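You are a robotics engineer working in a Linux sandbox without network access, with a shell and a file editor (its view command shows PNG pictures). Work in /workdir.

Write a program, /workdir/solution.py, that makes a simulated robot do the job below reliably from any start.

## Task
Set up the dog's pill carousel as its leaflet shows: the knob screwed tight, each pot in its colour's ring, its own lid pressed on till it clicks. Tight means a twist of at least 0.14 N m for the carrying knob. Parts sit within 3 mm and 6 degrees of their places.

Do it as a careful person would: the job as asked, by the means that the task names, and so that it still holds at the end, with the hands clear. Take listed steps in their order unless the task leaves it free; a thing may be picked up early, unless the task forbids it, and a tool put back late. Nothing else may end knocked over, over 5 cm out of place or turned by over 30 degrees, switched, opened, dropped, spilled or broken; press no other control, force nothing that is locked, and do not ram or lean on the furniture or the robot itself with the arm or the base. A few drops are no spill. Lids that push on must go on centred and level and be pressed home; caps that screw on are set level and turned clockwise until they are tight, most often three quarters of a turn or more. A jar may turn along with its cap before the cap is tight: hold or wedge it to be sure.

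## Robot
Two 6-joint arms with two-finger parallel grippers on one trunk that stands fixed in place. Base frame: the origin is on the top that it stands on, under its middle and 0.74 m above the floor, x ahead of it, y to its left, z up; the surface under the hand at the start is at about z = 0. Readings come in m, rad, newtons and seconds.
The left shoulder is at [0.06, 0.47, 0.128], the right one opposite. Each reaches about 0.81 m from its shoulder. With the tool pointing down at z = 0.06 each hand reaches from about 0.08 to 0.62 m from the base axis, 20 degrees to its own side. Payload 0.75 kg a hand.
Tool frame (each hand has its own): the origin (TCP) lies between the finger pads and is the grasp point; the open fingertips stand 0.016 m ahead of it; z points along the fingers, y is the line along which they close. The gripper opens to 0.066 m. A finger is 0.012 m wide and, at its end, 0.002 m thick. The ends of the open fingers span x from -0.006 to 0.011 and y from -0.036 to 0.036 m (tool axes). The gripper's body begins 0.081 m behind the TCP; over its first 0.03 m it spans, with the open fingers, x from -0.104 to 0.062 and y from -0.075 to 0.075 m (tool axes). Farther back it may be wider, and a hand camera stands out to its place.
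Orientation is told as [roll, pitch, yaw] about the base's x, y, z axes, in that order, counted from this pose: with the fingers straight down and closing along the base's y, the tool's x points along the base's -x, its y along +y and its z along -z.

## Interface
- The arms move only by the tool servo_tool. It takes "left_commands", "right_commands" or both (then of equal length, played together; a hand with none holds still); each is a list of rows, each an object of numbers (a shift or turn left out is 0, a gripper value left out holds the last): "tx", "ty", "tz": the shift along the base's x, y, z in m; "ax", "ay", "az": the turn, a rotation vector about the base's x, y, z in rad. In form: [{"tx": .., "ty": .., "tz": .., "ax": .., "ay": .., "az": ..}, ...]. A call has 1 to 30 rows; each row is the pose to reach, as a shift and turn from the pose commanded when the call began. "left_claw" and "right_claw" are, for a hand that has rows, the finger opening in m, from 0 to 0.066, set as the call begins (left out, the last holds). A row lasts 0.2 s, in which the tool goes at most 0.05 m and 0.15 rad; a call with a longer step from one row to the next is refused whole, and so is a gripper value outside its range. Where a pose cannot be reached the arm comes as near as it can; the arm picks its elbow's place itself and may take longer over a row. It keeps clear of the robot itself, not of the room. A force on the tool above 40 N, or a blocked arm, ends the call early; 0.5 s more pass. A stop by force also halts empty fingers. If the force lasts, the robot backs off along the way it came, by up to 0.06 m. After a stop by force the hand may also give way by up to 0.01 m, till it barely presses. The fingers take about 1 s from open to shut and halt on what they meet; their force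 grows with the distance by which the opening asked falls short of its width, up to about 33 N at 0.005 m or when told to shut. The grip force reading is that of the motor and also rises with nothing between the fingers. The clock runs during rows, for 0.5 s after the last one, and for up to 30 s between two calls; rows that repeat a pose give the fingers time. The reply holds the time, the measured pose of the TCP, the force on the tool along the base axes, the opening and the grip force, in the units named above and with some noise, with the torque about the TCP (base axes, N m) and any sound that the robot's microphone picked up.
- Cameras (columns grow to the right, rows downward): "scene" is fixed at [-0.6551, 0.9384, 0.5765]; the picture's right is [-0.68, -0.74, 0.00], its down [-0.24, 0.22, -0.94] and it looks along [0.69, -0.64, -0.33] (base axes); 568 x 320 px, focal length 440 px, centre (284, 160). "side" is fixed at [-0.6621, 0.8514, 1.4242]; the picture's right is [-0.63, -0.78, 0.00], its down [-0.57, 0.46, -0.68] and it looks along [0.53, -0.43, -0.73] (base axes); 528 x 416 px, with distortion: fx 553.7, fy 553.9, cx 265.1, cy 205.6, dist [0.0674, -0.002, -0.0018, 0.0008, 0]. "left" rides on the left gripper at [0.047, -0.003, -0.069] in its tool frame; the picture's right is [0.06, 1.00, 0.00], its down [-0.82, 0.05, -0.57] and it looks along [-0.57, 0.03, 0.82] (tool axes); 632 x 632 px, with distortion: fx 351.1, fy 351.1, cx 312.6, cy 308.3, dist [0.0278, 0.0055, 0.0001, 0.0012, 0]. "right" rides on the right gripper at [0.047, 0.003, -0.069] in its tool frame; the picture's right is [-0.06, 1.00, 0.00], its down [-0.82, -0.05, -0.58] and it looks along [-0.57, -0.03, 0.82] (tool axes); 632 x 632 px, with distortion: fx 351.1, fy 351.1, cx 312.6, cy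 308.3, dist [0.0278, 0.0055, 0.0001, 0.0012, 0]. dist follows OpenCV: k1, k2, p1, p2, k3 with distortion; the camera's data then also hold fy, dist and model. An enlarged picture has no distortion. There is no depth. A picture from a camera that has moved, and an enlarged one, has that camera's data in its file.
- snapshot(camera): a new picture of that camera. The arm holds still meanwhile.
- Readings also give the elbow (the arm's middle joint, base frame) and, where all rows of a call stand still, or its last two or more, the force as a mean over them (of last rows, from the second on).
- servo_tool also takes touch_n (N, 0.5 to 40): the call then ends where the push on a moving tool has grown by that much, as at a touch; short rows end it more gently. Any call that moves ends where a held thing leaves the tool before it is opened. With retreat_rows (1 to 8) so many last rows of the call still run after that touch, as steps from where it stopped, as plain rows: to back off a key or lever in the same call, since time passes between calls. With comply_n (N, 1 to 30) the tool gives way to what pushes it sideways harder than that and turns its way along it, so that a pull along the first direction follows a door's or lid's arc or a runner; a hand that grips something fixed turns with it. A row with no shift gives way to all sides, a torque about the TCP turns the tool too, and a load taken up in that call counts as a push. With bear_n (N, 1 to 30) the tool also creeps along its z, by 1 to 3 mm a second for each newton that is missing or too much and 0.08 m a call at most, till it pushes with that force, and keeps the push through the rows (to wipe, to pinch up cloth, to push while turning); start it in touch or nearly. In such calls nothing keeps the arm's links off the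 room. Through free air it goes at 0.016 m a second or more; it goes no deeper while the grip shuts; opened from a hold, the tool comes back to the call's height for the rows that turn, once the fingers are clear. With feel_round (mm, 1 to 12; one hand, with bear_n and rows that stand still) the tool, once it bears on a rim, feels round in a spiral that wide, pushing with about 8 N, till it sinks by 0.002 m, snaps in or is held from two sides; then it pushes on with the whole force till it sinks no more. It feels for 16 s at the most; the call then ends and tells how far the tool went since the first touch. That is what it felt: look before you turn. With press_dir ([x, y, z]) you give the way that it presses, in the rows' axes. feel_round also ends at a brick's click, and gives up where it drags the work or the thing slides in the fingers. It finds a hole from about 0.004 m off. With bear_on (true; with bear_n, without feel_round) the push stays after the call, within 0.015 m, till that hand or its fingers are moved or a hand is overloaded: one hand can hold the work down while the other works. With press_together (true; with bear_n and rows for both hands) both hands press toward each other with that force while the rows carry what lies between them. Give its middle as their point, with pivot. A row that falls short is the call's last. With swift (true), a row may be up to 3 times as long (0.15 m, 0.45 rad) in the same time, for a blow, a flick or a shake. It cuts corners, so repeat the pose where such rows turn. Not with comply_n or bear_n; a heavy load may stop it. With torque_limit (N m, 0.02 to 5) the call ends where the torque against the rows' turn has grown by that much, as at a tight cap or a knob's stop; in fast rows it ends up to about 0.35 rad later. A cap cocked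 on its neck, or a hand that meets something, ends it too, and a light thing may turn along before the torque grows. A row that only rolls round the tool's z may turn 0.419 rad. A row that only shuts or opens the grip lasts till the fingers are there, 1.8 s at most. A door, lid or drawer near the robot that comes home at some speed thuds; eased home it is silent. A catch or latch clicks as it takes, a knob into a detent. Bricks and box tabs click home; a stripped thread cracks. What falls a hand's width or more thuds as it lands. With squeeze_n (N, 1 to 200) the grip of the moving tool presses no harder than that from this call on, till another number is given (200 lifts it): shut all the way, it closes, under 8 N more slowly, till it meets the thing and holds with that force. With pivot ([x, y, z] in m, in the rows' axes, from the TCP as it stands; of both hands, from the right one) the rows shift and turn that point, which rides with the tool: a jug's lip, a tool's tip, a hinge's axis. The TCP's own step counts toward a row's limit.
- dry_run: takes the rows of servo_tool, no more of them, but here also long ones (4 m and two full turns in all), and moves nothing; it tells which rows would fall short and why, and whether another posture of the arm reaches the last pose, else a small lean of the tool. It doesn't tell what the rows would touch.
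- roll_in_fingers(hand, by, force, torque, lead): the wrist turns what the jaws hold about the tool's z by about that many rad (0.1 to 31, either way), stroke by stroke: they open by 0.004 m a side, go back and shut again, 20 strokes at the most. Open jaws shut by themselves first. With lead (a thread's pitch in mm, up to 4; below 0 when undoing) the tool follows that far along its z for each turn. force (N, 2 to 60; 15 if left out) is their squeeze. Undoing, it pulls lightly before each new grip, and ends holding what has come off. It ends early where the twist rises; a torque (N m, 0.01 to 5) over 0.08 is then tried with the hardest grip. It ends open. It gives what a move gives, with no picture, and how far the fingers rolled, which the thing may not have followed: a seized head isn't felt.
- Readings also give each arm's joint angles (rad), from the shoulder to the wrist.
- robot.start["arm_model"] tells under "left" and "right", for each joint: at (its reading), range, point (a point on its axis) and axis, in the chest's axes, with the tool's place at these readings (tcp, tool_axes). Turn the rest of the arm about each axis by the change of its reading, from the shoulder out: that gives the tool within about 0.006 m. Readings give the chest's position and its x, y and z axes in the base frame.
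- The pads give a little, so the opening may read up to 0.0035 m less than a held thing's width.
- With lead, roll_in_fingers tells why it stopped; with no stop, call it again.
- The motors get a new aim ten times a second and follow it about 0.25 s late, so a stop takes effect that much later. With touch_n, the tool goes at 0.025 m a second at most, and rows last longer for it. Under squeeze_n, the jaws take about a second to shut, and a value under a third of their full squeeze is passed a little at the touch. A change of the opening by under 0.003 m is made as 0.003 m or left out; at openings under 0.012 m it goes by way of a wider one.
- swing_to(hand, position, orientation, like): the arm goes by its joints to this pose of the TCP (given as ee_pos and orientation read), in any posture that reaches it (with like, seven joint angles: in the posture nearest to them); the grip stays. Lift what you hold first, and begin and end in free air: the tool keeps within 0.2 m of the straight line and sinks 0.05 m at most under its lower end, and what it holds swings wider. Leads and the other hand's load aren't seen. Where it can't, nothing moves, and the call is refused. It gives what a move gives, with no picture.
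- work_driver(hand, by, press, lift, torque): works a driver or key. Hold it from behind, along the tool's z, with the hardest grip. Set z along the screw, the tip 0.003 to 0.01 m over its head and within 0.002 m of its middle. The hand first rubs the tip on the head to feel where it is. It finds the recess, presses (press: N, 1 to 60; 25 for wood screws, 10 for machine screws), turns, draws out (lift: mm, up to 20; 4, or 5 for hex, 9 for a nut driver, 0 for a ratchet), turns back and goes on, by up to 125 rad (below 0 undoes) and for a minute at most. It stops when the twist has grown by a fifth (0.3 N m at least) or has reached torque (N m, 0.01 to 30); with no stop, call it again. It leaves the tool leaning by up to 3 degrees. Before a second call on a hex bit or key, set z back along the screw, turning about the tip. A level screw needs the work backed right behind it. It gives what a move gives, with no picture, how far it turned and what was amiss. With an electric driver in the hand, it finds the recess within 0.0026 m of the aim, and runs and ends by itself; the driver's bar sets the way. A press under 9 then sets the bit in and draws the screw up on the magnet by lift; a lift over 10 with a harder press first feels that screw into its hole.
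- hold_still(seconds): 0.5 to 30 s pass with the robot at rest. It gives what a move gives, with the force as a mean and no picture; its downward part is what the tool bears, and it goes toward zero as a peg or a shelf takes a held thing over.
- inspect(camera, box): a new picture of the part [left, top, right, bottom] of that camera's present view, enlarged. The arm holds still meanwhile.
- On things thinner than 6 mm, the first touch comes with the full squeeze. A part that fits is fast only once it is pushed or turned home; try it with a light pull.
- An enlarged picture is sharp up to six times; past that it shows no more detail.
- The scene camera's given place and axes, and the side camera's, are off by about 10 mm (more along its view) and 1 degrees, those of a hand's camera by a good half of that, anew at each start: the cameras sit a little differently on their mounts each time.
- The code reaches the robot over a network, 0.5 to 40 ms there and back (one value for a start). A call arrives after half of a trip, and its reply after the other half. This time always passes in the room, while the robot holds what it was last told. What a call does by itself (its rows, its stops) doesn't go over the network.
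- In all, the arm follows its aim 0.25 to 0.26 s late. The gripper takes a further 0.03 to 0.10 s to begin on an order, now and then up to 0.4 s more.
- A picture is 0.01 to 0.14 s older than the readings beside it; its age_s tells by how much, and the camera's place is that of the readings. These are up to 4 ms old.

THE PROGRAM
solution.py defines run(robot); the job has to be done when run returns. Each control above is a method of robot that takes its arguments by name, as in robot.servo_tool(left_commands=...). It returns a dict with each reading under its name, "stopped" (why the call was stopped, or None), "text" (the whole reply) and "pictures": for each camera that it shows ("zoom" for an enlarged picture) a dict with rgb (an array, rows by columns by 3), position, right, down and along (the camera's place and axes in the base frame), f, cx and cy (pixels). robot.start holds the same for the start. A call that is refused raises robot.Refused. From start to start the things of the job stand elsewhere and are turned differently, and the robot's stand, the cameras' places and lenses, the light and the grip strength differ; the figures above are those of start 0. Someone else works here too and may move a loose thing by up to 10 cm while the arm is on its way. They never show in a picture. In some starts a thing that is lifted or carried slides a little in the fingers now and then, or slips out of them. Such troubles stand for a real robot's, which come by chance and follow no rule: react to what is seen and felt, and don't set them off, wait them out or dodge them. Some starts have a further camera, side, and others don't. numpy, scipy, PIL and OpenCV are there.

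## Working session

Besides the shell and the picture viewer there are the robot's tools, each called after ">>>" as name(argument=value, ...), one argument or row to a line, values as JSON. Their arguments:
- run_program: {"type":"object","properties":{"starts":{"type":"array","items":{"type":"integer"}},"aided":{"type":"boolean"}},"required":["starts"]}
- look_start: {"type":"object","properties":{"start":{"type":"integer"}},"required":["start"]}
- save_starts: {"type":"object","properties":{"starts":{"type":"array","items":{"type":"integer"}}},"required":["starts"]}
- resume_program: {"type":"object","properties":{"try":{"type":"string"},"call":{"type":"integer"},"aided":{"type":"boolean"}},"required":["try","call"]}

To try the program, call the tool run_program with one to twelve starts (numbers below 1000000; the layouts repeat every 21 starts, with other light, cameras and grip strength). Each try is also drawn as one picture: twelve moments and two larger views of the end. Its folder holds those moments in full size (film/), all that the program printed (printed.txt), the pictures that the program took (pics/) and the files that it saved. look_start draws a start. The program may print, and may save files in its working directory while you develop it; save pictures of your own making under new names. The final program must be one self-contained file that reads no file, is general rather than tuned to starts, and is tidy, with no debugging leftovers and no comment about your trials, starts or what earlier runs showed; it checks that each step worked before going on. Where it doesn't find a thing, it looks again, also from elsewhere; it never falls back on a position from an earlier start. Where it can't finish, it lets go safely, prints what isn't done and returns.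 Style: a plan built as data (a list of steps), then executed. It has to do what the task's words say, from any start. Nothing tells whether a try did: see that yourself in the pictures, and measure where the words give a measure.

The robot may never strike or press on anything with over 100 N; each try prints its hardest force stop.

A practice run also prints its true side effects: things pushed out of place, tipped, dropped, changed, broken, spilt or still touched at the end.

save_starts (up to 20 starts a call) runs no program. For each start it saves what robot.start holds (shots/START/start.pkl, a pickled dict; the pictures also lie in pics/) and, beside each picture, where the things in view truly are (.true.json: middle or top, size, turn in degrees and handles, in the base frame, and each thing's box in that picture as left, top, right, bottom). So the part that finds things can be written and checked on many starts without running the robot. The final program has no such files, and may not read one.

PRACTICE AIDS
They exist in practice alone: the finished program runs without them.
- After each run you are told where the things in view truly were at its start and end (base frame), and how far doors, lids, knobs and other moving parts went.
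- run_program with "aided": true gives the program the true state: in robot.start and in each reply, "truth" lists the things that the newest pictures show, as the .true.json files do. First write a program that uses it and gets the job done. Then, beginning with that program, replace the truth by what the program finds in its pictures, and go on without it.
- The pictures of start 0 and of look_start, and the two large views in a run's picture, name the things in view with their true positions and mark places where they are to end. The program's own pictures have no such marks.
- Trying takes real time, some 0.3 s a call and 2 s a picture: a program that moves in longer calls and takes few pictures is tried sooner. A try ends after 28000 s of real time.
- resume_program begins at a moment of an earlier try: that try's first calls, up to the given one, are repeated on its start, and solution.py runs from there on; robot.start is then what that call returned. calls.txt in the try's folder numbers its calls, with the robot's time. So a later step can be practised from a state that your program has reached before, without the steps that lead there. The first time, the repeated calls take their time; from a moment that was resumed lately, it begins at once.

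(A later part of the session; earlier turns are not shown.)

```bash
cd /workdir; cat src/p3_arm.py
```

```text
# ------------------------------------------------------------------------------ the arms

ROW_KEYS = ("tx", "ty", "tz", "ax", "ay", "az")
MOST_ROWS = 30
FINEST = np.array([0.0008, 0.0008, 0.001, 0.002, 0.002, 0.004])
# Joint ranges used in planning; shoulder and elbow are counted from the stretched, upright arm.
JOINT_LOW = np.array([-2.9, -1.2, 0.22, -2.2, 0.25, -2.95])
JOINT_HIGH = np.array([2.9, 1.38, 2.82, 2.2, 2.14, 2.95])
# An arm's errors: six joint offsets, the camera's shift and turn on its mount, three sag factors.
ERROR_MEAN = np.r_[np.zeros(12), 0.005, 0.005, 0.004]
ERROR_DOUBT = np.r_[0.025, 0.012, 0.015, 0.04, 0.04, 0.04, 0.004, 0.004, 0.008, 0.008, 0.008, 0.008, 0.008, 0.004, 0.003]


class Arm:
    """One arm. Poses and joint angles are true ones, corrected for the arm's errors, unless called read."""

    def __init__(self, robot, side):
        self.robot, self.side, self.reply = robot, side, robot.start
        model = robot.start["arm_model"][side]
        shoulder, elbow, wrist = (np.array(model["point"][k]) for k in (1, 3, 5))
        self.shoulder = shoulder + robot.start["chest position"]
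        self.lengths = norm(elbow - shoulder), norm(wrist - elbow), norm(model["tcp"] - wrist)
        self.inward = -np.sign(self.shoulder[1])
        self.mount = inv(self.read_pose()) @ camera_pose(robot.start["pictures"][side])
        self.errors = ERROR_MEAN.copy()
        self.calibrated = False
        self.opening = OPEN
        self.load = self.in_hand = None
        # A joint rests off its command: by lead under the arm's weight, give or take band for its friction.
        self.command = self.read_q
        self.lead = np.zeros(6)
        self.band = np.array([0.003, 0.006, 0.003, 0.001, 0.001, 0.002])
        self.way = np.zeros(6)

    # ---- kinematics

    def links(self, q):
        """Axes of the upper arm, forearm, wrist and tool; the z axis of each points along it."""
        upper = about(2, q[..., 0]) @ about(1, q[..., 1])
        fore = upper @ about(1, q[..., 2])
        wrist = fore @ about(2, q[..., 3]) @ about(1, q[..., 4])
        return upper, fore, wrist, wrist @ about(2, q[..., 5])

    def forward(self, q):
        upper, fore, _, tool = self.links(q)
        return pose(self.shoulder + sum(link[..., 2] * size for link, size in zip((upper, fore, tool), self.lengths)), tool)

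    def inverse(self, tool):
        """Joint angles for tool poses, with the elbow up; a pose too far away gives a stretched elbow."""
        upper, fore, hand = self.lengths
        wrist = tool[..., :3, 3] - tool[..., :3, 2] * hand - self.shoulder
        waist = np.arctan2(wrist[..., 1], wrist[..., 0])
        elbow = np.arccos(np.clip(((wrist ** 2).sum(-1) - upper ** 2 - fore ** 2) / (2 * upper * fore), -1, 0.985))
        shoulder = (np.arctan2(np.hypot(wrist[..., 0], wrist[..., 1]), wrist[..., 2])
                    - np.arctan2(fore * np.sin(elbow), upper + fore * np.cos(elbow)))
        rest = np.swapaxes(about(2, waist) @ about(1, shoulder + elbow), -1, -2) @ tool[..., :3, :3]
        return np.stack([waist, shoulder, elbow, np.arctan2(rest[..., 1, 2], rest[..., 0, 2]),
                         np.arccos(np.clip(rest[..., 2, 2], -1, 1)), np.arctan2(rest[..., 2, 1], -rest[..., 2, 0])], -1)

    def reaches(self, tool):
        q = self.inverse(tool) - self.errors[:6]
        return ((q > JOINT_LOW) & (q < JOINT_HIGH)).all(-1)

    def correction(self, q, errors):
        """What has to be added to joint readings: their offsets and the sag under the arm's weight."""
        upper, fore, wrist, tool = self.links(q)
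        hand = np.cross(tool[..., 2], -UP)
        sag = np.zeros(q.shape)
        sag[..., 2] = errors[12] * ((np.cross(fore[..., 2], -UP) + 0.2 * hand) * upper[..., 1]).sum(-1)
        sag[..., 3] = errors[13] * (hand * fore[..., 2]).sum(-1)
        sag[..., 4] = errors[14] * (hand * wrist[..., 1]).sum(-1)
        return errors[:6] + sag

    def true_camera(self, read_q, errors):
        return self.forward(read_q + self.correction(read_q, errors)) @ self.mount @ twist(errors[6:12])

    def read_pose(self):
        rotation = Rotation.from_euler("xyz", self.reply[f"{self.side}_orientation"]).as_matrix()
        return pose(self.reply[f"{self.side}_ee_pos"], rotation @ FINGERS_DOWN)

    @property
    def read_q(self):
        return self.inverse(self.read_pose())

    @property
    def q(self):
        return self.read_q + self.correction(self.read_q, self.errors)

    @property
    def pose(self):
        return self.forward(self.q)

    @property
    def camera(self):
        """The camera's pose in the tool frame."""
        return self.mount @ twist(self.errors[6:12])

    @property
    def width(self):
        return self.reply[f"{self.side}_grip_width"]

    # ---- looking

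    def look(self):
        """A picture from this hand, with the fingers masked; view.tool is the tool's pose at that moment."""
        view = View(self.robot.snapshot(camera=self.side)["pictures"][self.side])
        view.read_q = self.inverse(view.pose @ inv(self.mount))
        view.pose = self.true_camera(view.read_q, self.errors)
        view.tool = view.pose @ inv(self.camera)
        depths = np.linspace(FINGER[0][0], FINGER[-1][0], 12)
        fingers = [placed(view.tool, finger_points(self.width, side, depths)) for side in (1, -1)]
        view.fingers = view.shadow(fingers, 4 if self.calibrated else 12)
        return view

    # ---- moving

    def servo(self, commands, **options):
        """Play a list of joint commands in one call."""
        start, goals = self.forward(self.command), self.forward(np.asarray(commands))
        steps = np.c_[goals[:, :3, 3] - start[:3, 3], turn_vector(goals[:, :3, :3] @ start[:3, :3].T)]
        options[f"{self.side}_commands"] = [dict(zip(ROW_KEYS, map(float, step))) for step in steps]
        self.reply = self.robot.servo_tool(**options)
        self.command = self.read_q if self.reply["stopped"] else commands[-1]
        return self.reply

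    def spaced(self, path, step):
        """Evenly spaced joint positions along a path, at most step (m) and three times that (rad) apart."""
        fine = np.vstack([np.linspace(a, b, 8, endpoint=False) for a, b in zip(path, path[1:])] + [path[-1:]])
        tools = self.forward(fine)
        moves = untwist(inv(tools[:-1]) @ tools[1:])
        length = np.r_[0, np.cumsum(np.maximum(norm(moves[:, :3], axis=1), norm(moves[:, 3:], axis=1) / 3) + 1e-9)]
        marks = np.linspace(0, length[-1], int(np.ceil(length[-1] / step)) + 1)
        return np.stack([np.interp(marks, length, joint) for joint in fine.T], -1)

    def follow(self, path, step=0.032):
        """Go through true joint positions, leading each joint by its friction in the way it has to go."""
        path = np.atleast_2d(path)
        path = self.spaced(np.vstack([self.read_q, path - self.correction(path, self.errors)]), step)
        ways, anchor, way = [], path[0], np.zeros(6)
        for q in path[1:]:
            moving = np.abs(q - anchor) > FINEST
            way, anchor = np.where(moving, np.sign(q - anchor), way), np.where(moving, q, anchor)
            ways.append(way)
        commands = path[1:] + self.lead + self.band * np.array(ways)
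        self.play(np.vstack([commands, commands[-1:]]))
        short = path[-1] - self.read_q
        turned = (way * self.way < 0) & (np.abs(path[-1] - path[0]).max() < 0.05)
        self.band = np.clip(self.band + turned * np.clip(0.2 * (way * short - 0.001), -0.002, 0.001), 0, 0.015)
        self.lead += 0.75 * (self.command - self.read_q - self.band * way - self.lead)
        self.way = np.where(way != 0, way, self.way)

    def play(self, commands):
        """Send joint commands in as many calls as they need, with no row longer than is allowed."""
        rows = [self.command]
        for command in commands:
            rows.extend(self.spaced(np.array([rows[-1], command]), 0.045)[1:])
        for first in range(1, len(rows), MOST_ROWS):
            stopped = self.servo(rows[first:first + MOST_ROWS])["stopped"]
            if stopped:
                raise Trouble(f"the {self.side} arm was stopped: {stopped}")

    def reset(self):
        """Command the present pose outright; after a contact, the command is not known otherwise."""
        self.command, self.lead = self.read_q, np.zeros(6)
        self.reply = self.robot.swing_to(hand=self.side, position=self.reply[f"{self.side}_ee_pos"],
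                                         orientation=self.reply[f"{self.side}_orientation"],
                                         like=self.reply[f"{self.side}_joint angles"])

    def miss(self, goal):
        """How far the fingertips are from where they are to be; a turn counts with a lever of 5 cm."""
        error = untwist(inv(goal @ pose(TIP)) @ self.pose @ pose(TIP))
        return max(norm(error[:3]), 0.05 * norm(error[3:5]))

    def settle(self, goal, within, tries=6):
        """Correct the tool's pose in free air until it is that near the goal; tells whether it got there."""
        for _ in range(tries):
            if self.miss(goal) < within:
                return True
            self.follow(self.inverse(goal))
        return self.miss(goal) < within

    def slide(self, goal, step=0.01):
        """Move the tool along a straight line."""
        start = self.pose
        shift, rotation = goal[:3, 3] - start[:3, 3], turn_vector(goal[:3, :3] @ start[:3, :3].T)
        shares = np.linspace(0, 1, 3 + int(norm(shift) / 0.01 + norm(rotation) / 0.05))[1:, None]
        tools = pose(start[:3, 3] + shares * shift, turn(shares * rotation) @ start[:3, :3])
        self.follow(self.inverse(tools), step)

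    def shove(self, shift, **options):
        """Shift the command slowly by this much, with no correction: for going into contact."""
        shares = np.linspace(0, 1, 2 + int(norm(shift) / 0.003))[1:, None]
        rows = self.inverse(pose(shares * shift) @ self.forward(self.command))
        return self.servo([*rows, rows[-1]], **options)

    def claw(self, opening, **options):
        """Set the fingers' opening, with the arm at rest, and wait until they are there."""
        self.opening = float(opening)
        self.servo([self.command] * 4, **{f"{self.side}_claw": self.opening}, **options)


def solve_errors(arm, sightings):
    """The arm's errors that best explain its sightings of the base, each (read joints, base as seen, weights).

    The base may have been moved between two sightings, so breaks in the series are tried as well.
    Returns the errors, the base's last pose and the mean squared misfit.
    """
    joints, seen, weights = (np.array(column) for column in zip(*sightings))

    def solve(breaks, errors):
        period = np.searchsorted(sorted(breaks), np.arange(len(seen)), side="right")
        found = arm.true_camera(joints, errors) @ seen
        rough = np.array([found[period == k][0] for k in range(len(breaks) + 1)])
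        start = np.r_[errors, np.c_[rough[:, :2, 3], np.arctan2(rough[:, 1, 0], rough[:, 0, 0])].ravel()]

        def bases(x):
            flat = x[len(errors):].reshape(-1, 3)
            return pose(flat * [1, 1, 0], about(2, flat[:, 2]))

        def misfit(x):
            gaps = untwist(inv(arm.true_camera(joints, x[:len(errors)]) @ seen) @ bases(x)[period])
            return np.r_[(weights @ gaps[..., None]).ravel(), (x[:len(errors)] - ERROR_MEAN) / ERROR_DOUBT]

        best = least_squares(misfit, start, x_scale=0.01, loss="soft_l1", f_scale=2, max_nfev=30)
        return best.cost + 15 * len(breaks), best.x[:len(errors)], bases(best.x)[-1], breaks, np.mean(best.fun ** 2)

    best = solve([], arm.errors)
    while best[4] > 3 and len(best[3]) < min(2, len(seen) - 1):
        other = min((solve(best[3] + [k], ERROR_MEAN) for k in range(1, len(seen)) if k not in best[3]),
                    key=lambda solution: solution[0])
        if other[0] >= best[0]:
            break
        best = other
    return best[1], best[2], best[4]


def sighting(view, fit):
    """What solve_errors needs to know about one fit of the base."""
    spread = inv(fit.information + np.eye(6)) + np.diag([2e-4] * 3 + [1e-3] * 3) ** 2
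    return view.read_q, inv(view.pose) @ fit.pose, np.linalg.cholesky(inv(spread)).T
```

```bash
cd /workdir; cat src/p4_bench.py
```

```text
# ------------------------------------------------------------------------------ the bench

LID_DEPTH = 0.009
MAP_CELL = 0.01
MAP_X, MAP_Y = np.arange(0.0, 0.9, MAP_CELL), np.arange(-0.9, 0.9, MAP_CELL)


@dataclass
class Part:
    kind: str
    colour: str
    pose: np.ndarray = None
    seated: bool = False

    def __str__(self):
        return "the knob" if self.kind == "knob" else f"the {self.colour} {self.kind}"

    def __eq__(self, other):
        return self is other

    @property
    def seat(self):
        """Where it belongs, in the base's frame."""
        if self.kind == "knob":
            return pose(UP * BASE_TOP)
        return raised(ring_pose(self.colour), BASE_TOP + (HEIGHT["pot"] - LID_DEPTH) * (self.kind == "lid"))

    @property
    def middle(self):
        return self.pose[:3, 3] + self.pose[:3, 2] * HEIGHT[self.kind] / 2

    def solids(self, where=np.eye(4)):
        return part_solids(self.kind, self.colour, where)

    def looks_right(self, view, where):
        """A pot's top is a dark opening, a lid's is not."""
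        if self.kind == "knob":
            return True
        inside, rim = (view.brightness(where, HEIGHT[self.kind], radius) for radius in (0.009, 0.0165))
        if min(len(inside), len(rim)) < 20:
            return False
        self.dark = np.median(inside) / np.percentile(rim, 75)
        return (np.median(inside) < 0.7 * np.percentile(rim, 75)) == (self.kind == "pot")


def lying(kind, middle, yaw):
    """The pose of a part on its side, with its axis heading that way and its own x axis up."""
    droop = 0.04 if kind == "knob" else 0
    axes = about(2, yaw) @ about(1, droop) @ np.array([[0, 0, 1], [0, -1, 0], [1, 0, 0]])
    return pose(middle - axes[:, 2] * HEIGHT[kind] / 2, axes)


def doubt_of(where, spread):
    """How a part that rests on the table in this pose may differ from it, along and about its own axes."""
    if abs(where[2, 2]) > 0.7:
        return [spread, spread, 0.0007, 0.004, 0.004, 1e-4]
    return [0.0007, spread, spread, 25 * spread, 0.004, 1e-4]


class Bench:
    """What is known about the table: the base, the parts, the robot's own fixtures and the backdrop."""

    def __init__(self, shoulders):
        self.base = None
        self.parts = {(kind, colour): Part(kind, colour) for kind in ("pot", "lid") for colour in COLOURS}
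        self.parts["knob", "grey"] = Part("knob", "grey")
        self.fixtures = [Solid(pose(), [(0, 0.048), (0.05, 0.048)], None),
                         Solid(pose(rotation=about(1, -0.27)), [(0, 0.036), (0.7, 0.036)], None)]
        for shoulder in shoulders:
            foot = pose(shoulder * [1, 1, 0])
            self.fixtures += [Solid(foot, [(0, 0.105), (0.02, 0.105)], None), Solid(foot, [(0, 0.065), (0.16, 0.065)], None)]
        self.bare = np.zeros((len(MAP_Y), len(MAP_X)), np.uint8)
        self.backdrop = np.full(len(MAP_Y), 0.4)

    def move_base(self, where):
        self.base = where
        for part in self.parts.values():
            if part.seated:
                part.pose = where @ part.seat

    def solids(self, without=()):
        found = [s for part in self.parts.values() if part.pose is not None and part not in without
                 for s in part.solids(part.pose)]
        return found + (base_solids(self.base) if self.base is not None else [])

    def guesses(self, view, part):
        """Poses in which the part might be resting, going by the patches of its colour in the picture."""
        known = [s for s in self.solids([p for p in self.parts.values() if not p.seated]) if s.profile != DISC]
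        for blob in view.blobs(part.colour, view.silhouette(known, 2)):
            around = (cv2.dilate(blob, round_kernel(9)) > cv2.dilate(blob, round_kernel(3))) & (view.fingers == 0)
            if view.masks["table"][around].sum() < 0.3 * around.sum():
                continue
            if part.kind == "knob":
                height = RADIUS["knob"] - 0.0013
                spots = view.on_plane(np.argwhere(blob)[::3, ::-1], height)
                spread, axes = np.linalg.eigh(np.cov(spots[:, :2].T))
                if 0.012 < spread[1] ** 0.5 < 0.045 and spread[0] ** 0.5 < 0.02:
                    yield from (lying("knob", spots.mean(0), heading(way * axes[:, 1])) for way in (1, -1))
                continue
            depth = cv2.distanceTransform(blob, cv2.DIST_L2, 5)
            for _ in range(2):
                _, radius, _, centre = cv2.minMaxLoc(depth)
                spot = view.on_plane(centre, HEIGHT[part.kind] / 2)[0]
                if 0.008 < radius * view.local(spot)[2] / view.focal[0] < 0.03:
                    yield pose(spot * [1, 1, 0])
                cv2.circle(depth, centre, round(1.5 * radius), 0, -1)

    def spot(self, view, part):
        """The best fit of a loose part in this picture, or None."""
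        others = self.solids([p for p in self.parts.values() if p.colour == part.colour and not p.seated])
        fits = [view.fit(part.solids(), guess, doubt_of(guess, 0.01), 0.008, others)
                for guess in self.guesses(view, part) if norm(view.local(guess[:3, 3])) < 0.6]
        fits = [fit for fit in fits if fit.support > 0.5 and fit.count > 25 and part.looks_right(view, fit.pose)]
        return max(fits, key=lambda fit: fit.support, default=None)

    def map_table(self, view):
        """Note where bare table is seen. The backdrop (leaflet, wall) begins where it ends, row by row."""
        cells = np.stack(np.meshgrid(MAP_X, MAP_Y, [0.0]), -1)[:, :, 0]
        clear = cv2.morphologyEx(view.masks["table"], cv2.MORPH_OPEN, round_kernel(4))
        self.bare |= view.sample(clear, view.pixels(cells)) & (norm(cells - view.pose[:3, 3], axis=2) < 0.7)
        self.bare |= distance_to(Solid(self.base, DISC, None), cells) < 0.02
        hidden = cv2.morphologyEx(1 - self.bare, cv2.MORPH_OPEN, round_kernel(4)) & (MAP_X > 0.4)
        self.backdrop = MAP_X[hidden.argmax(1)]

    def clearance(self, tools, points, without=()):
        """For each tool pose, the least distance of these points of the hand from anything on the table."""
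        points = placed(tools, points)
        gap = np.full(points.shape[:-1], 1.0)
        low, high = points.reshape(-1, 3).min(0) - 0.17, points.reshape(-1, 3).max(0) + 0.17
        for solid in self.solids(without) + self.fixtures:
            if (solid.pose[:2, 3] > low[:2]).all() and (solid.pose[:2, 3] < high[:2]).all():
                gap = np.minimum(gap, distance_to(solid, points))
        nearest = np.min([np.roll(self.backdrop, k) for k in range(-2, 3)], 0)
        limit = np.minimum(np.interp(points[..., 1], MAP_Y, nearest) + 0.35 * points[..., 2], max(nearest.max(), 0.6))
        return np.minimum(gap, limit - points[..., 0]).min(-1)

    def free_spots(self, part, shoulders):
        """Upright poses for the part on open table near it, well within reach from these shoulders."""
        spots = np.stack(np.meshgrid(np.arange(0.08, 0.5, 0.03), np.arange(-0.6, 0.6, 0.03), [0.0]), -1).reshape(-1, 3)
        reach = norm((spots[:, None] - shoulders)[..., :2], axis=2)
        room = self.clearance(pose(spots), np.array([UP * 0.01]), [part])
        cost = (norm(spots - part.middle, axis=1) + 10 * np.maximum(0.07 - room, 0)
                + 10 * np.maximum(np.abs(reach - 0.38) - 0.14, 0).max(1))
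        cost[room < RADIUS[part.kind] + 0.012] = np.inf
        chosen = []
        while len(chosen) < 6 and np.isfinite(cost.min()):
            chosen.append(spots[cost.argmin()])
            cost[norm(spots - chosen[-1], axis=1) < 0.05] = np.inf
        return pose(np.reshape(chosen, (-1, 3)))
```

```bash
cd /workdir; cat src/p5_job.py
```

```text
# ------------------------------------------------------------------------------ getting about

YAWS = np.arange(-np.pi, np.pi, np.pi / 18)
BASE_DOUBT = [0.02] * 3 + [0.1] * 3


class Robot:
    """Both arms at the bench: moving clear of things, and looking for them."""

    def __init__(self, robot):
        self.arms = [Arm(robot, side) for side in ("left", "right")]
        self.bench = Bench([arm.shoulder for arm in self.arms])
        self.dice = np.random.default_rng(0)

    def other(self, arm):
        return self.arms[arm is self.arms[0]]

    def room(self, arm, tools):
        """Clearance of the hand and its load from things and from the table, at each tool pose."""
        points = [BODY_POINTS, both_fingers(arm.width)]
        if arm.load:
            points += [placed(arm.in_hand, rim_points(profile, 10)) for profile in SHAPES[arm.load.kind]]
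        points = np.vstack(points)
        return np.minimum(self.bench.clearance(tools, points, [arm.load]), placed(tools, points)[..., 2].min(-1))

    def routes(self, arm, ends):
        """Joint paths between two tool poses: ever higher arcs, then detours by way of a third posture."""
        first, last = arm.inverse(ends)
        for height in (0, 0.08, 0.11, 0.14, 0.18, 0.23):
            tops = arm.inverse(np.array([raised(end, max(height - end[2, 3], 0)) for end in ends]))
            yield np.array([first, *np.clip(tops, JOINT_LOW, JOINT_HIGH), last])
        for _ in range(80):
            tops = arm.inverse(np.array([raised(end, self.dice.uniform(0, 0.1)) for end in ends]))
            via = tops[0] + (tops[1] - tops[0]) * self.dice.random(6) + self.dice.normal(0, 0.15, 6)
            yield np.array([first, *np.clip([tops[0], via, tops[1]], JOINT_LOW, JOINT_HIGH), last])

    def travel(self, arm, goal):
        """Take the hand to a pose, by the first route that keeps clear of everything."""
        ends = np.array([arm.pose, goal])
        at_ends = self.room(arm, ends)
        best = (-np.inf, None)
        for k, route in enumerate(self.routes(arm, ends)):
            path = arm.spaced(route, 0.015)
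            tools = arm.forward(path)
            away = norm((tools[:, None] - ends)[..., :2, 3], axis=2)
            spare = (self.room(arm, tools) - np.minimum((at_ends - 0.002 + 0.3 * away).min(1), 0.025)).min()
            best = max(best, (spare, path), key=lambda option: option[0])
            if spare >= 0:
                break
        if k > 5: log('  route', k, best[0], at_ends, arm.inverse(ends).round(2).tolist())
        if best[0] < -0.012:
            raise Trouble(f"the {arm.side} arm has no clear way")
        arm.follow(best[1][1:])

    def park(self, arm):
        """Lift the hand and swing it aside, out of the other arm's way."""
        goal = pose(arm.shoulder * [1, 1, 0] + [0.25, 0, 0.24], hand_axes(0, 0))
        if arm.miss(goal) > 0.04:
            self.travel(arm, goal)

    def viewpoints(self, arm, target, distances, leans, room):
        """Clear tool poses within reach, from which the target shows between the fingers."""
        ray = arm.camera[:3, :3] @ unit([0, -0.3, 1])
        yaw, lean, distance = (grid.ravel() for grid in np.meshgrid(YAWS[::2], leans, distances))
        axes = hand_axes(yaw, lean)
        tools = pose(target - (axes @ (arm.camera[:3, 3] + distance[:, None] * ray)[..., None])[..., 0], axes)
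        tools = tools[arm.reaches(tools) & ((axes @ ray)[:, 2] < -0.6) & (tools[:, 2, 3] > room + 0.03)]
        return tools[self.room(arm, tools) > min(room, 0.025)] if len(tools) else tools

    def sweep(self, arm):
        """Pictures from high up that cover the arm's side of the table."""
        for azimuth, radius, height, lean in ((-0.3, 0.2, 0.27, 0.3), (0.35, 0.3, 0.3, 0.1), (0.95, 0.36, 0.28, 0.1),
                                              (0.8, 0.22, 0.27, 0.3), (1.6, 0.24, 0.27, 0.3)):
            axes = about(2, azimuth * arm.inward)
            self.travel(arm, pose(arm.shoulder * [1, 1, 0] + axes @ [radius, 0, height], axes @ hand_axes(0, lean)))
            yield arm.look()

    def spot_base(self, view):
        """Fit the base wherever it shows in the picture."""
        guess = view.search_base()
        fit = None if guess is None else view.fit(base_solids(), guess, BASE_DOUBT, 0.02)
        return fit if fit and fit.support > 0.35 and fit.count > 150 else None

    def calibrate(self, arm):
        """Look at the base from many postures, and solve for the arm's errors."""
        self.park(self.other(arm))
        sightings = []

        def note(view):
            fit = self.spot_base(view)
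            if fit:
                sightings.append(sighting(view, fit))
                arm.errors, base, misfit = solve_errors(arm, sightings)
                self.bench.move_base(base)
                self.bench.map_table(view)
                #log('calib', arm.side, round(fit.support, 2), round(misfit, 2), base[:2, 3].round(4), arm.q.round(2))
            return fit

        for _ in range(16):
            if not sightings:
                if not (note(arm.look()) or any(map(note, self.sweep(arm)))):
                    raise Trouble("the base is not to be seen")
            tools = self.viewpoints(arm, self.bench.base[:3, 3], (0.19, 0.25, 0.33), np.arange(-0.6, 0.9, 0.2), 0.06)
            joints = arm.inverse(tools) * [1, 1, 1, 1, 1, 0.4]
            used = np.array([q for q, _, _ in sightings]) * [1, 1, 1, 1, 1, 0.4]
            self.travel(arm, tools[norm(joints[:, None] - used, axis=2).min(1).argmax()])
            if not note(arm.look()):
                any(map(note, self.sweep(arm)))
            if len(sightings) >= 9:
                arm.calibrated = True
                return
        raise Trouble(f"the {arm.side} arm could not be calibrated")

    def agree(self, bases):
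        """No arm can tell the offset of its own waist; choose both so that they see the base at one place."""
        def turned(offsets):
            return [pose(arm.shoulder, about(2, offset)) @ pose(-arm.shoulder) @ base
                    for arm, offset, base in zip(self.arms, offsets, bases)]

        def misfit(offsets):
            left, right = turned(offsets)
            return np.r_[untwist(inv(left) @ right)[[0, 1, 5]] / [0.001, 0.001, 0.004], offsets / ERROR_DOUBT[0]]

        best = least_squares(misfit, np.zeros(2))
        log('agree', best.x, best.cost)
        if best.cost > 15:
            return False
        for arm, offset in zip(self.arms, best.x):
            arm.errors[0] += offset
        self.bench.move_base(turned(best.x)[1])
        return True

    def survey(self, arm):
        """Look the arm's side of the table over, and note where the loose parts are."""
        self.park(self.other(arm))
        best = {}
        for view in self.sweep(arm):
            self.bench.map_table(view)
            for key, part in self.bench.parts.items():
                fit = None if part.seated else self.bench.spot(view, part)
                if fit and fit.support * fit.count ** 0.25 > best.get(key, 0):
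                    best[key], part.pose = fit.support * fit.count ** 0.25, fit.pose
```

```bash
cd /workdir; cat src/p6_hands.py; cat dev/core.py; cat solution.py; cat dev/show.py
```

```text
# ------------------------------------------------------------------------------ handling

PAD = np.array([0.0025, 0.0, 0.01])
HOVER = 0.045
GRIP_HEIGHT = {"pot": 0.022, "lid": 0.0085, "knob": 0.067}
GRIP_WIDTH = {"pot": 0.036, "lid": 0.0424, "knob": 0.0316}
SPINS = pose(rotation=about(2, YAWS))
HELD_DOUBT = [0.003, 0.001, 0.003, 0.01, 0.06, 1e-4]

Move = namedtuple("Move", "cost arm grip pick put")


def grip_on(kind, lean):
    """The tool's pose in a part's frame; the fingers close along the part's y axis."""
    height = GRIP_HEIGHT[kind] + (0.007 * abs(np.sin(lean)) if kind != "knob" else 0)
    return pose(UP * height, hand_axes(0, lean)) @ pose(-PAD)


class Handler(Robot):
    """Choosing grips, and picking and putting parts by eye."""

    def cost(self, arm, tools, opening, part):
        """How awkward each tool pose is for taking or leaving a part; infinite where it is impossible."""
        cost = np.full(len(tools), np.inf)
        good = arm.reaches(tools) & arm.reaches(raised(tools, 0.03)) & (placed(tools, BODY_POINTS)[..., 2].min(1) > 0.01)
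        if good.any():
            tools, q = tools[good], arm.inverse(tools[good])
            body = np.minimum(self.bench.clearance(tools, BODY_POINTS, [part]), placed(tools, BODY_POINTS)[..., 2].min(1))
            fingers = self.bench.clearance(tools, both_fingers(opening), [part])
            cost[good] = np.where((body > 0.002) & (fingers > 0), 0, np.inf) + (
                3 * np.maximum(1 - body / 0.025, 0) ** 2 + 3 * np.maximum(1 - fingers / 0.008, 0) ** 2
                + 2 * np.maximum(0.6 - q[:, 2], 0) + 0.02 * q[:, 5] ** 2 + 2 * np.maximum(0.5 - q[:, 4], 0))
        return cost

    def plan(self, part, goals, leans, seating):
        """The easiest way for one arm to take the part and bring it to one of these poses, or None."""
        best = Move(np.inf, None, None, None, None)
        spins = SPINS if abs(part.pose[2, 2]) > 0.9 else SPINS[::len(SPINS) // 2]
        for lean, penalty in leans:
            grip = grip_on(part.kind, lean)
            picks, puts = part.pose @ spins @ grip, (goals[:, None] @ SPINS @ grip).reshape(-1, 4, 4)
            for arm in self.arms:
                if penalty < best.cost:
                    taking = penalty + self.cost(arm, picks, OPEN, part)
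                    if taking.min() < best.cost:
                        leaving = self.cost(arm, puts, GRIP_WIDTH[part.kind] + (0.005 if seating else 0.02), part)
                        if seating and part.kind != "knob":
                            leaving += 0.5 - 0.5 * puts[:, :3, 0] @ unit((goals[0] - self.bench.base)[:3, 3] * [1, 1, 0])
                        move = Move(taking.min() + leaving.min(), arm, grip, picks[taking.argmin()], puts[leaving.argmin()])
                        best = min(best, move, key=lambda option: option.cost)
        return best if best.arm else None

    def refit(self, view, part, search):
        """Bring a loose part's pose up to date; it has to be about where it was."""
        fit = view.fit(part.solids(), part.pose, doubt_of(part.pose, 0.005), search, self.bench.solids([part]))
        log('  refit', part, round(fit.support, 2), fit.count, (untwist(inv(part.pose) @ fit.pose) * 1000).round(1))
        if fit.support < 0.35:
            fit = self.bench.spot(view, part)
            if not fit or norm(fit.pose[:3, 3] - part.pose[:3, 3]) > 0.015 or fit.pose[:3, 2] @ part.pose[:3, 2] < 0.95:
                part.pose = fit.pose if fit else None
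                raise Trouble(f"{part} is not where it was")
            fit = view.fit(part.solids(), pose(fit.pose[:3, 3], part.pose[:3, :3]), doubt_of(part.pose, 0.005), 0.003)
        part.pose = fit.pose

    def pick(self, part, move):
        arm, relative = move.arm, inv(part.pose) @ move.pick
        self.park(self.other(arm))
        if arm.opening < OPEN:
            arm.claw(OPEN)
        self.travel(arm, raised(move.pick, HOVER))
        self.refit(arm.look(), part, 0.012)
        arm.settle(raised(part.pose @ relative, 0.03), 0.004, 2)
        arm.slide(raised(part.pose @ relative, 0.005))
        self.refit(arm.look(), part, 0.004)
        arm.settle(part.pose @ relative, 0.001, 4)
        log('  at grip', (untwist(inv(part.pose @ relative) @ arm.pose) * 1000).round(1))
        arm.claw(0, squeeze_n=200)
        log('  width', arm.width, arm.reply[arm.side + '_gripper_force'])
        if abs(arm.width - GRIP_WIDTH[part.kind] + 0.0015) > 0.004:
            raise Trouble(f"the fingers missed {part}")
        view = arm.look()
        self.refit(view, part, 0.003)
        arm.load, arm.in_hand = part, inv(view.tool) @ part.pose
        arm.slide(raised(arm.pose, 0.025))
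        self.check_load(arm, arm.look())

    def check_load(self, arm, view):
        """Measure how the part lies in the fingers."""
        part = arm.load
        guess, others = view.tool @ arm.in_hand, self.bench.solids([part])
        fit = view.fit(part.solids(), guess, [1e-4] * 3 + [1e-3] * 3, 0.0005, others)
        loose = view.fit(part.solids(), guess, HELD_DOUBT, 0.004, others)
        log('  held', part, round(fit.support, 2), round(loose.support, 2), fit.count, (untwist(inv(guess) @ loose.pose) * 1000).round(1), arm.width)
        if loose.support > fit.support + 0.25:
            fit = loose
            arm.in_hand = inv(view.tool) @ fit.pose
        if fit.support < 0.25 and fit.count > 20:
            raise Trouble(f"{part} has slipped")
        part.pose = view.tool @ arm.in_hand

    def check_base(self, view, search=0.004):
        others = [s for part in self.bench.parts.values() if part.pose is not None for s in part.solids(part.pose)]
        fit = view.fit(base_solids(), self.bench.base, [0.003, 0.003, 0.001, 0.004, 0.004, 0.02], search, others)
        log('  base', round(fit.support, 2), fit.count, (untwist(inv(self.bench.base) @ fit.pose) * 1000).round(1))
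        if fit.support < 0.25:
            raise Trouble("the base is not where it was")
        self.bench.move_base(fit.pose)

    def aligned(self, arm, goal):
        """The tool pose, nearest to the present one, that puts the held part upright on the goal."""
        now = arm.pose @ arm.in_hand
        return pose(goal[:3, 3], swing(now[:3, 2], goal[:3, 2]) @ now[:3, :3]) @ inv(arm.in_hand)

    def let_go(self, arm, opening):
        part, arm.load = arm.load, None
        part.pose = arm.pose @ arm.in_hand
        arm.claw(opening)
        arm.slide(raised(arm.pose, HOVER))

    def set_down(self, move):
        """Stand the held part on the table."""
        arm, part = move.arm, move.arm.load
        spot = pose((move.put @ inv(move.grip))[:3, 3])
        self.travel(arm, raised(move.put, 0.03))
        self.check_load(arm, arm.look())
        goal = self.aligned(arm, spot)
        arm.settle(raised(goal, 0.005), 0.0015)
        log('  over', (untwist(inv(goal) @ arm.pose) * 1000).round(1))
        arm.shove(UP * (goal[2, 3] - arm.pose[2, 3] - 0.003))
        log('  down', (untwist(inv(goal) @ arm.pose) * 1000).round(1))
        self.let_go(arm, OPEN)
        part.pose = pose(part.pose[:3, 3] * [1, 1, 0])
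import glob,pickle,time,os
_log=[None]
def log(*a):
    if os.path.basename(os.getcwd()) in('dev','workdir'): print(*a); return
    if _log[0] is None: _log[0]=open('out.txt','w')
    print(*a,file=_log[0],flush=True)
for _f in sorted(glob.glob('/workdir/src/p*.py')): exec(compile(open(_f).read(),_f,'exec'))
np.set_printoptions(linewidth=200,suppress=True)
import json
def loadpic(f):
    p=json.load(open(f[:-4]+'.json')); p['rgb']=cv2.imread(f)[:,:,::-1].copy(); return p
class Replay:
    def __init__(s,n): s.start=pickle.load(open(f'/workdir/shots/{n}/start.pkl','rb')) if os.path.exists(f'/workdir/shots/{n}') else None
    def snapshot(s,camera): return {'pictures':{camera:s.pic}}
def overlay(v,solids,col=(0,255,255),im=None,k=1):
    if im is None: im=cv2.resize((v.image*255).astype(np.uint8),None,fx=k,fy=k,interpolation=cv2.INTER_CUBIC)
    for s in solids:
        p,_=v.outline(s)
        if len(p): cv2.polylines(im,[((v.pixels(p)*k+(k-1)/2)*16).round().astype(np.int32)],True,col,1,cv2.LINE_AA,4)
    return im
def truth(robot,arm):
    t=robot.snapshot(camera='side' if 'side' in robot.start['pictures'] else 'scene').get('truth'); return t
def ready(robot,cls,key):
    """calibrate + survey, cached per start"""
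    R=cls(robot); f=f'/workdir/dev/cache_{key}.pkl'
    for a in R.arms: a.reset()
    if os.path.exists(f):
        errs,R.bench=pickle.load(open(f,'rb'))
        for a,e in zip(R.arms,errs): a.errors=e; a.calibrated=True
    else:
        bs=[]
        for a in R.arms: R.calibrate(a); bs.append(R.bench.base)
        R.agree(bs); R.bench.bare[:]=0
        for a in R.arms[::-1]: R.survey(a)
        pickle.dump(([a.errors for a in R.arms],R.bench),open(f,'wb'))
        log(R.bench.base[:3,3].round(4),[(str(p),None if p.pose is None else p.middle.round(3).tolist()) for p in R.bench.parts.values()])
    return R
def startkey(robot):
    import hashlib
    return hashlib.md5(repr([robot.start[s+'_joint angles'] for s in('left','right')]).encode()).hexdigest()[:8]
def rep(arm,tag=''):
    r=arm.reply; s=arm.side
    ex={k:v for k,v in r.items() if k not in('text','pictures','truth','clock','stopped') and not k.startswith(('left','right','chest'))}
    log(' ',tag,'t',r['clock'],'p',(arm.pose[:3,3]*1000).round(1),'F',r[s+'_contact_force'],'M',r[s+'_moment'],'w',arm.width,r['stopped'],ex)
def resumed(robot,n,cls):
    """rebuild the controller at a resumed moment"""
    now=robot.start; R=cls(Replay(n)); 
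    for a in R.arms: a.robot=robot; a.reply=now; a.command=a.read_q; a.calibrated=True
    return R
import sys; sys.path.insert(0,'/workdir/dev')
from core import *
def run(robot):
    R=resumed(robot,0,Handler); arm=R.arms[1]
    R.bench,arm.errors,arm.in_hand=pickle.load(open('/workdir/dev/knob_state.pkl','rb')); B=R.bench; part=B.parts['knob','grey']
    arm.reset(); rep(arm,'reset')
    def rel():
        v=arm.look(); R.check_base(v); g=B.base@part.seat
        f=v.fit(part.solids(),raised(g,z[0]),[.001,.001,.003,.01,.01,1e-4],.003,B.solids([part])); d=untwist(inv(g)@f.pose); z[0]=d[2]
        log('  knob',round(f.support,2),(d*1000).round(1),'base yaw',round(heading(B.base[:3,0]),3),'q5',arm.q[5].round(2))
    z=[.0075]
    def roll(to,**kw):
        q=arm.command.copy(); n=int(abs(to-q[5])/.25)+1; rows=np.tile(q,(n+1,1)); rows[:n,5]=np.linspace(q[5],to,n+1)[1:]; rows[n,5]=to
        arm.servo(list(rows),**kw); rep(arm,f'roll {to:.1f} lag {to-arm.read_q[5]:.3f}')
    rel()
    for k in range(7):
        for to in(0.5,1.5,2.5) if k==0 else (-1.2,0,1.2,2.5):
            roll(to,torque_limit=.25)
            if arm.reply['stopped']: break
        rel()
        if arm.reply['stopped']: break
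        arm.claw(.046); roll(-2.5); rel(); arm.claw(0); rep(arm,'shut')
import numpy as np,cv2,pickle,sys
def sheet(ims,out='/workdir/dev/t.png',cols=4,size=480,labels=None):
    t=[]
    for i,im in enumerate(ims):
        k=size/max(im.shape[:2]); im=cv2.resize(np.ascontiguousarray(im),None,fx=k,fy=k,interpolation=cv2.INTER_AREA)
        if im.ndim==2: im=np.dstack([im]*3)
        im=cv2.copyMakeBorder(im[:,:,::-1],0,size-im.shape[0],0,size-im.shape[1],0)
        cv2.putText(im,str(labels[i] if labels else i),(4,16),0,.5,(255,255,0),1,cv2.LINE_AA); t.append(im)
    cols=min(cols,len(t))
    while len(t)%cols: t.append(t[0]*0)
    cv2.imwrite(out,np.vstack([np.hstack(t[i:i+cols]) for i in range(0,len(t),cols)]))
```

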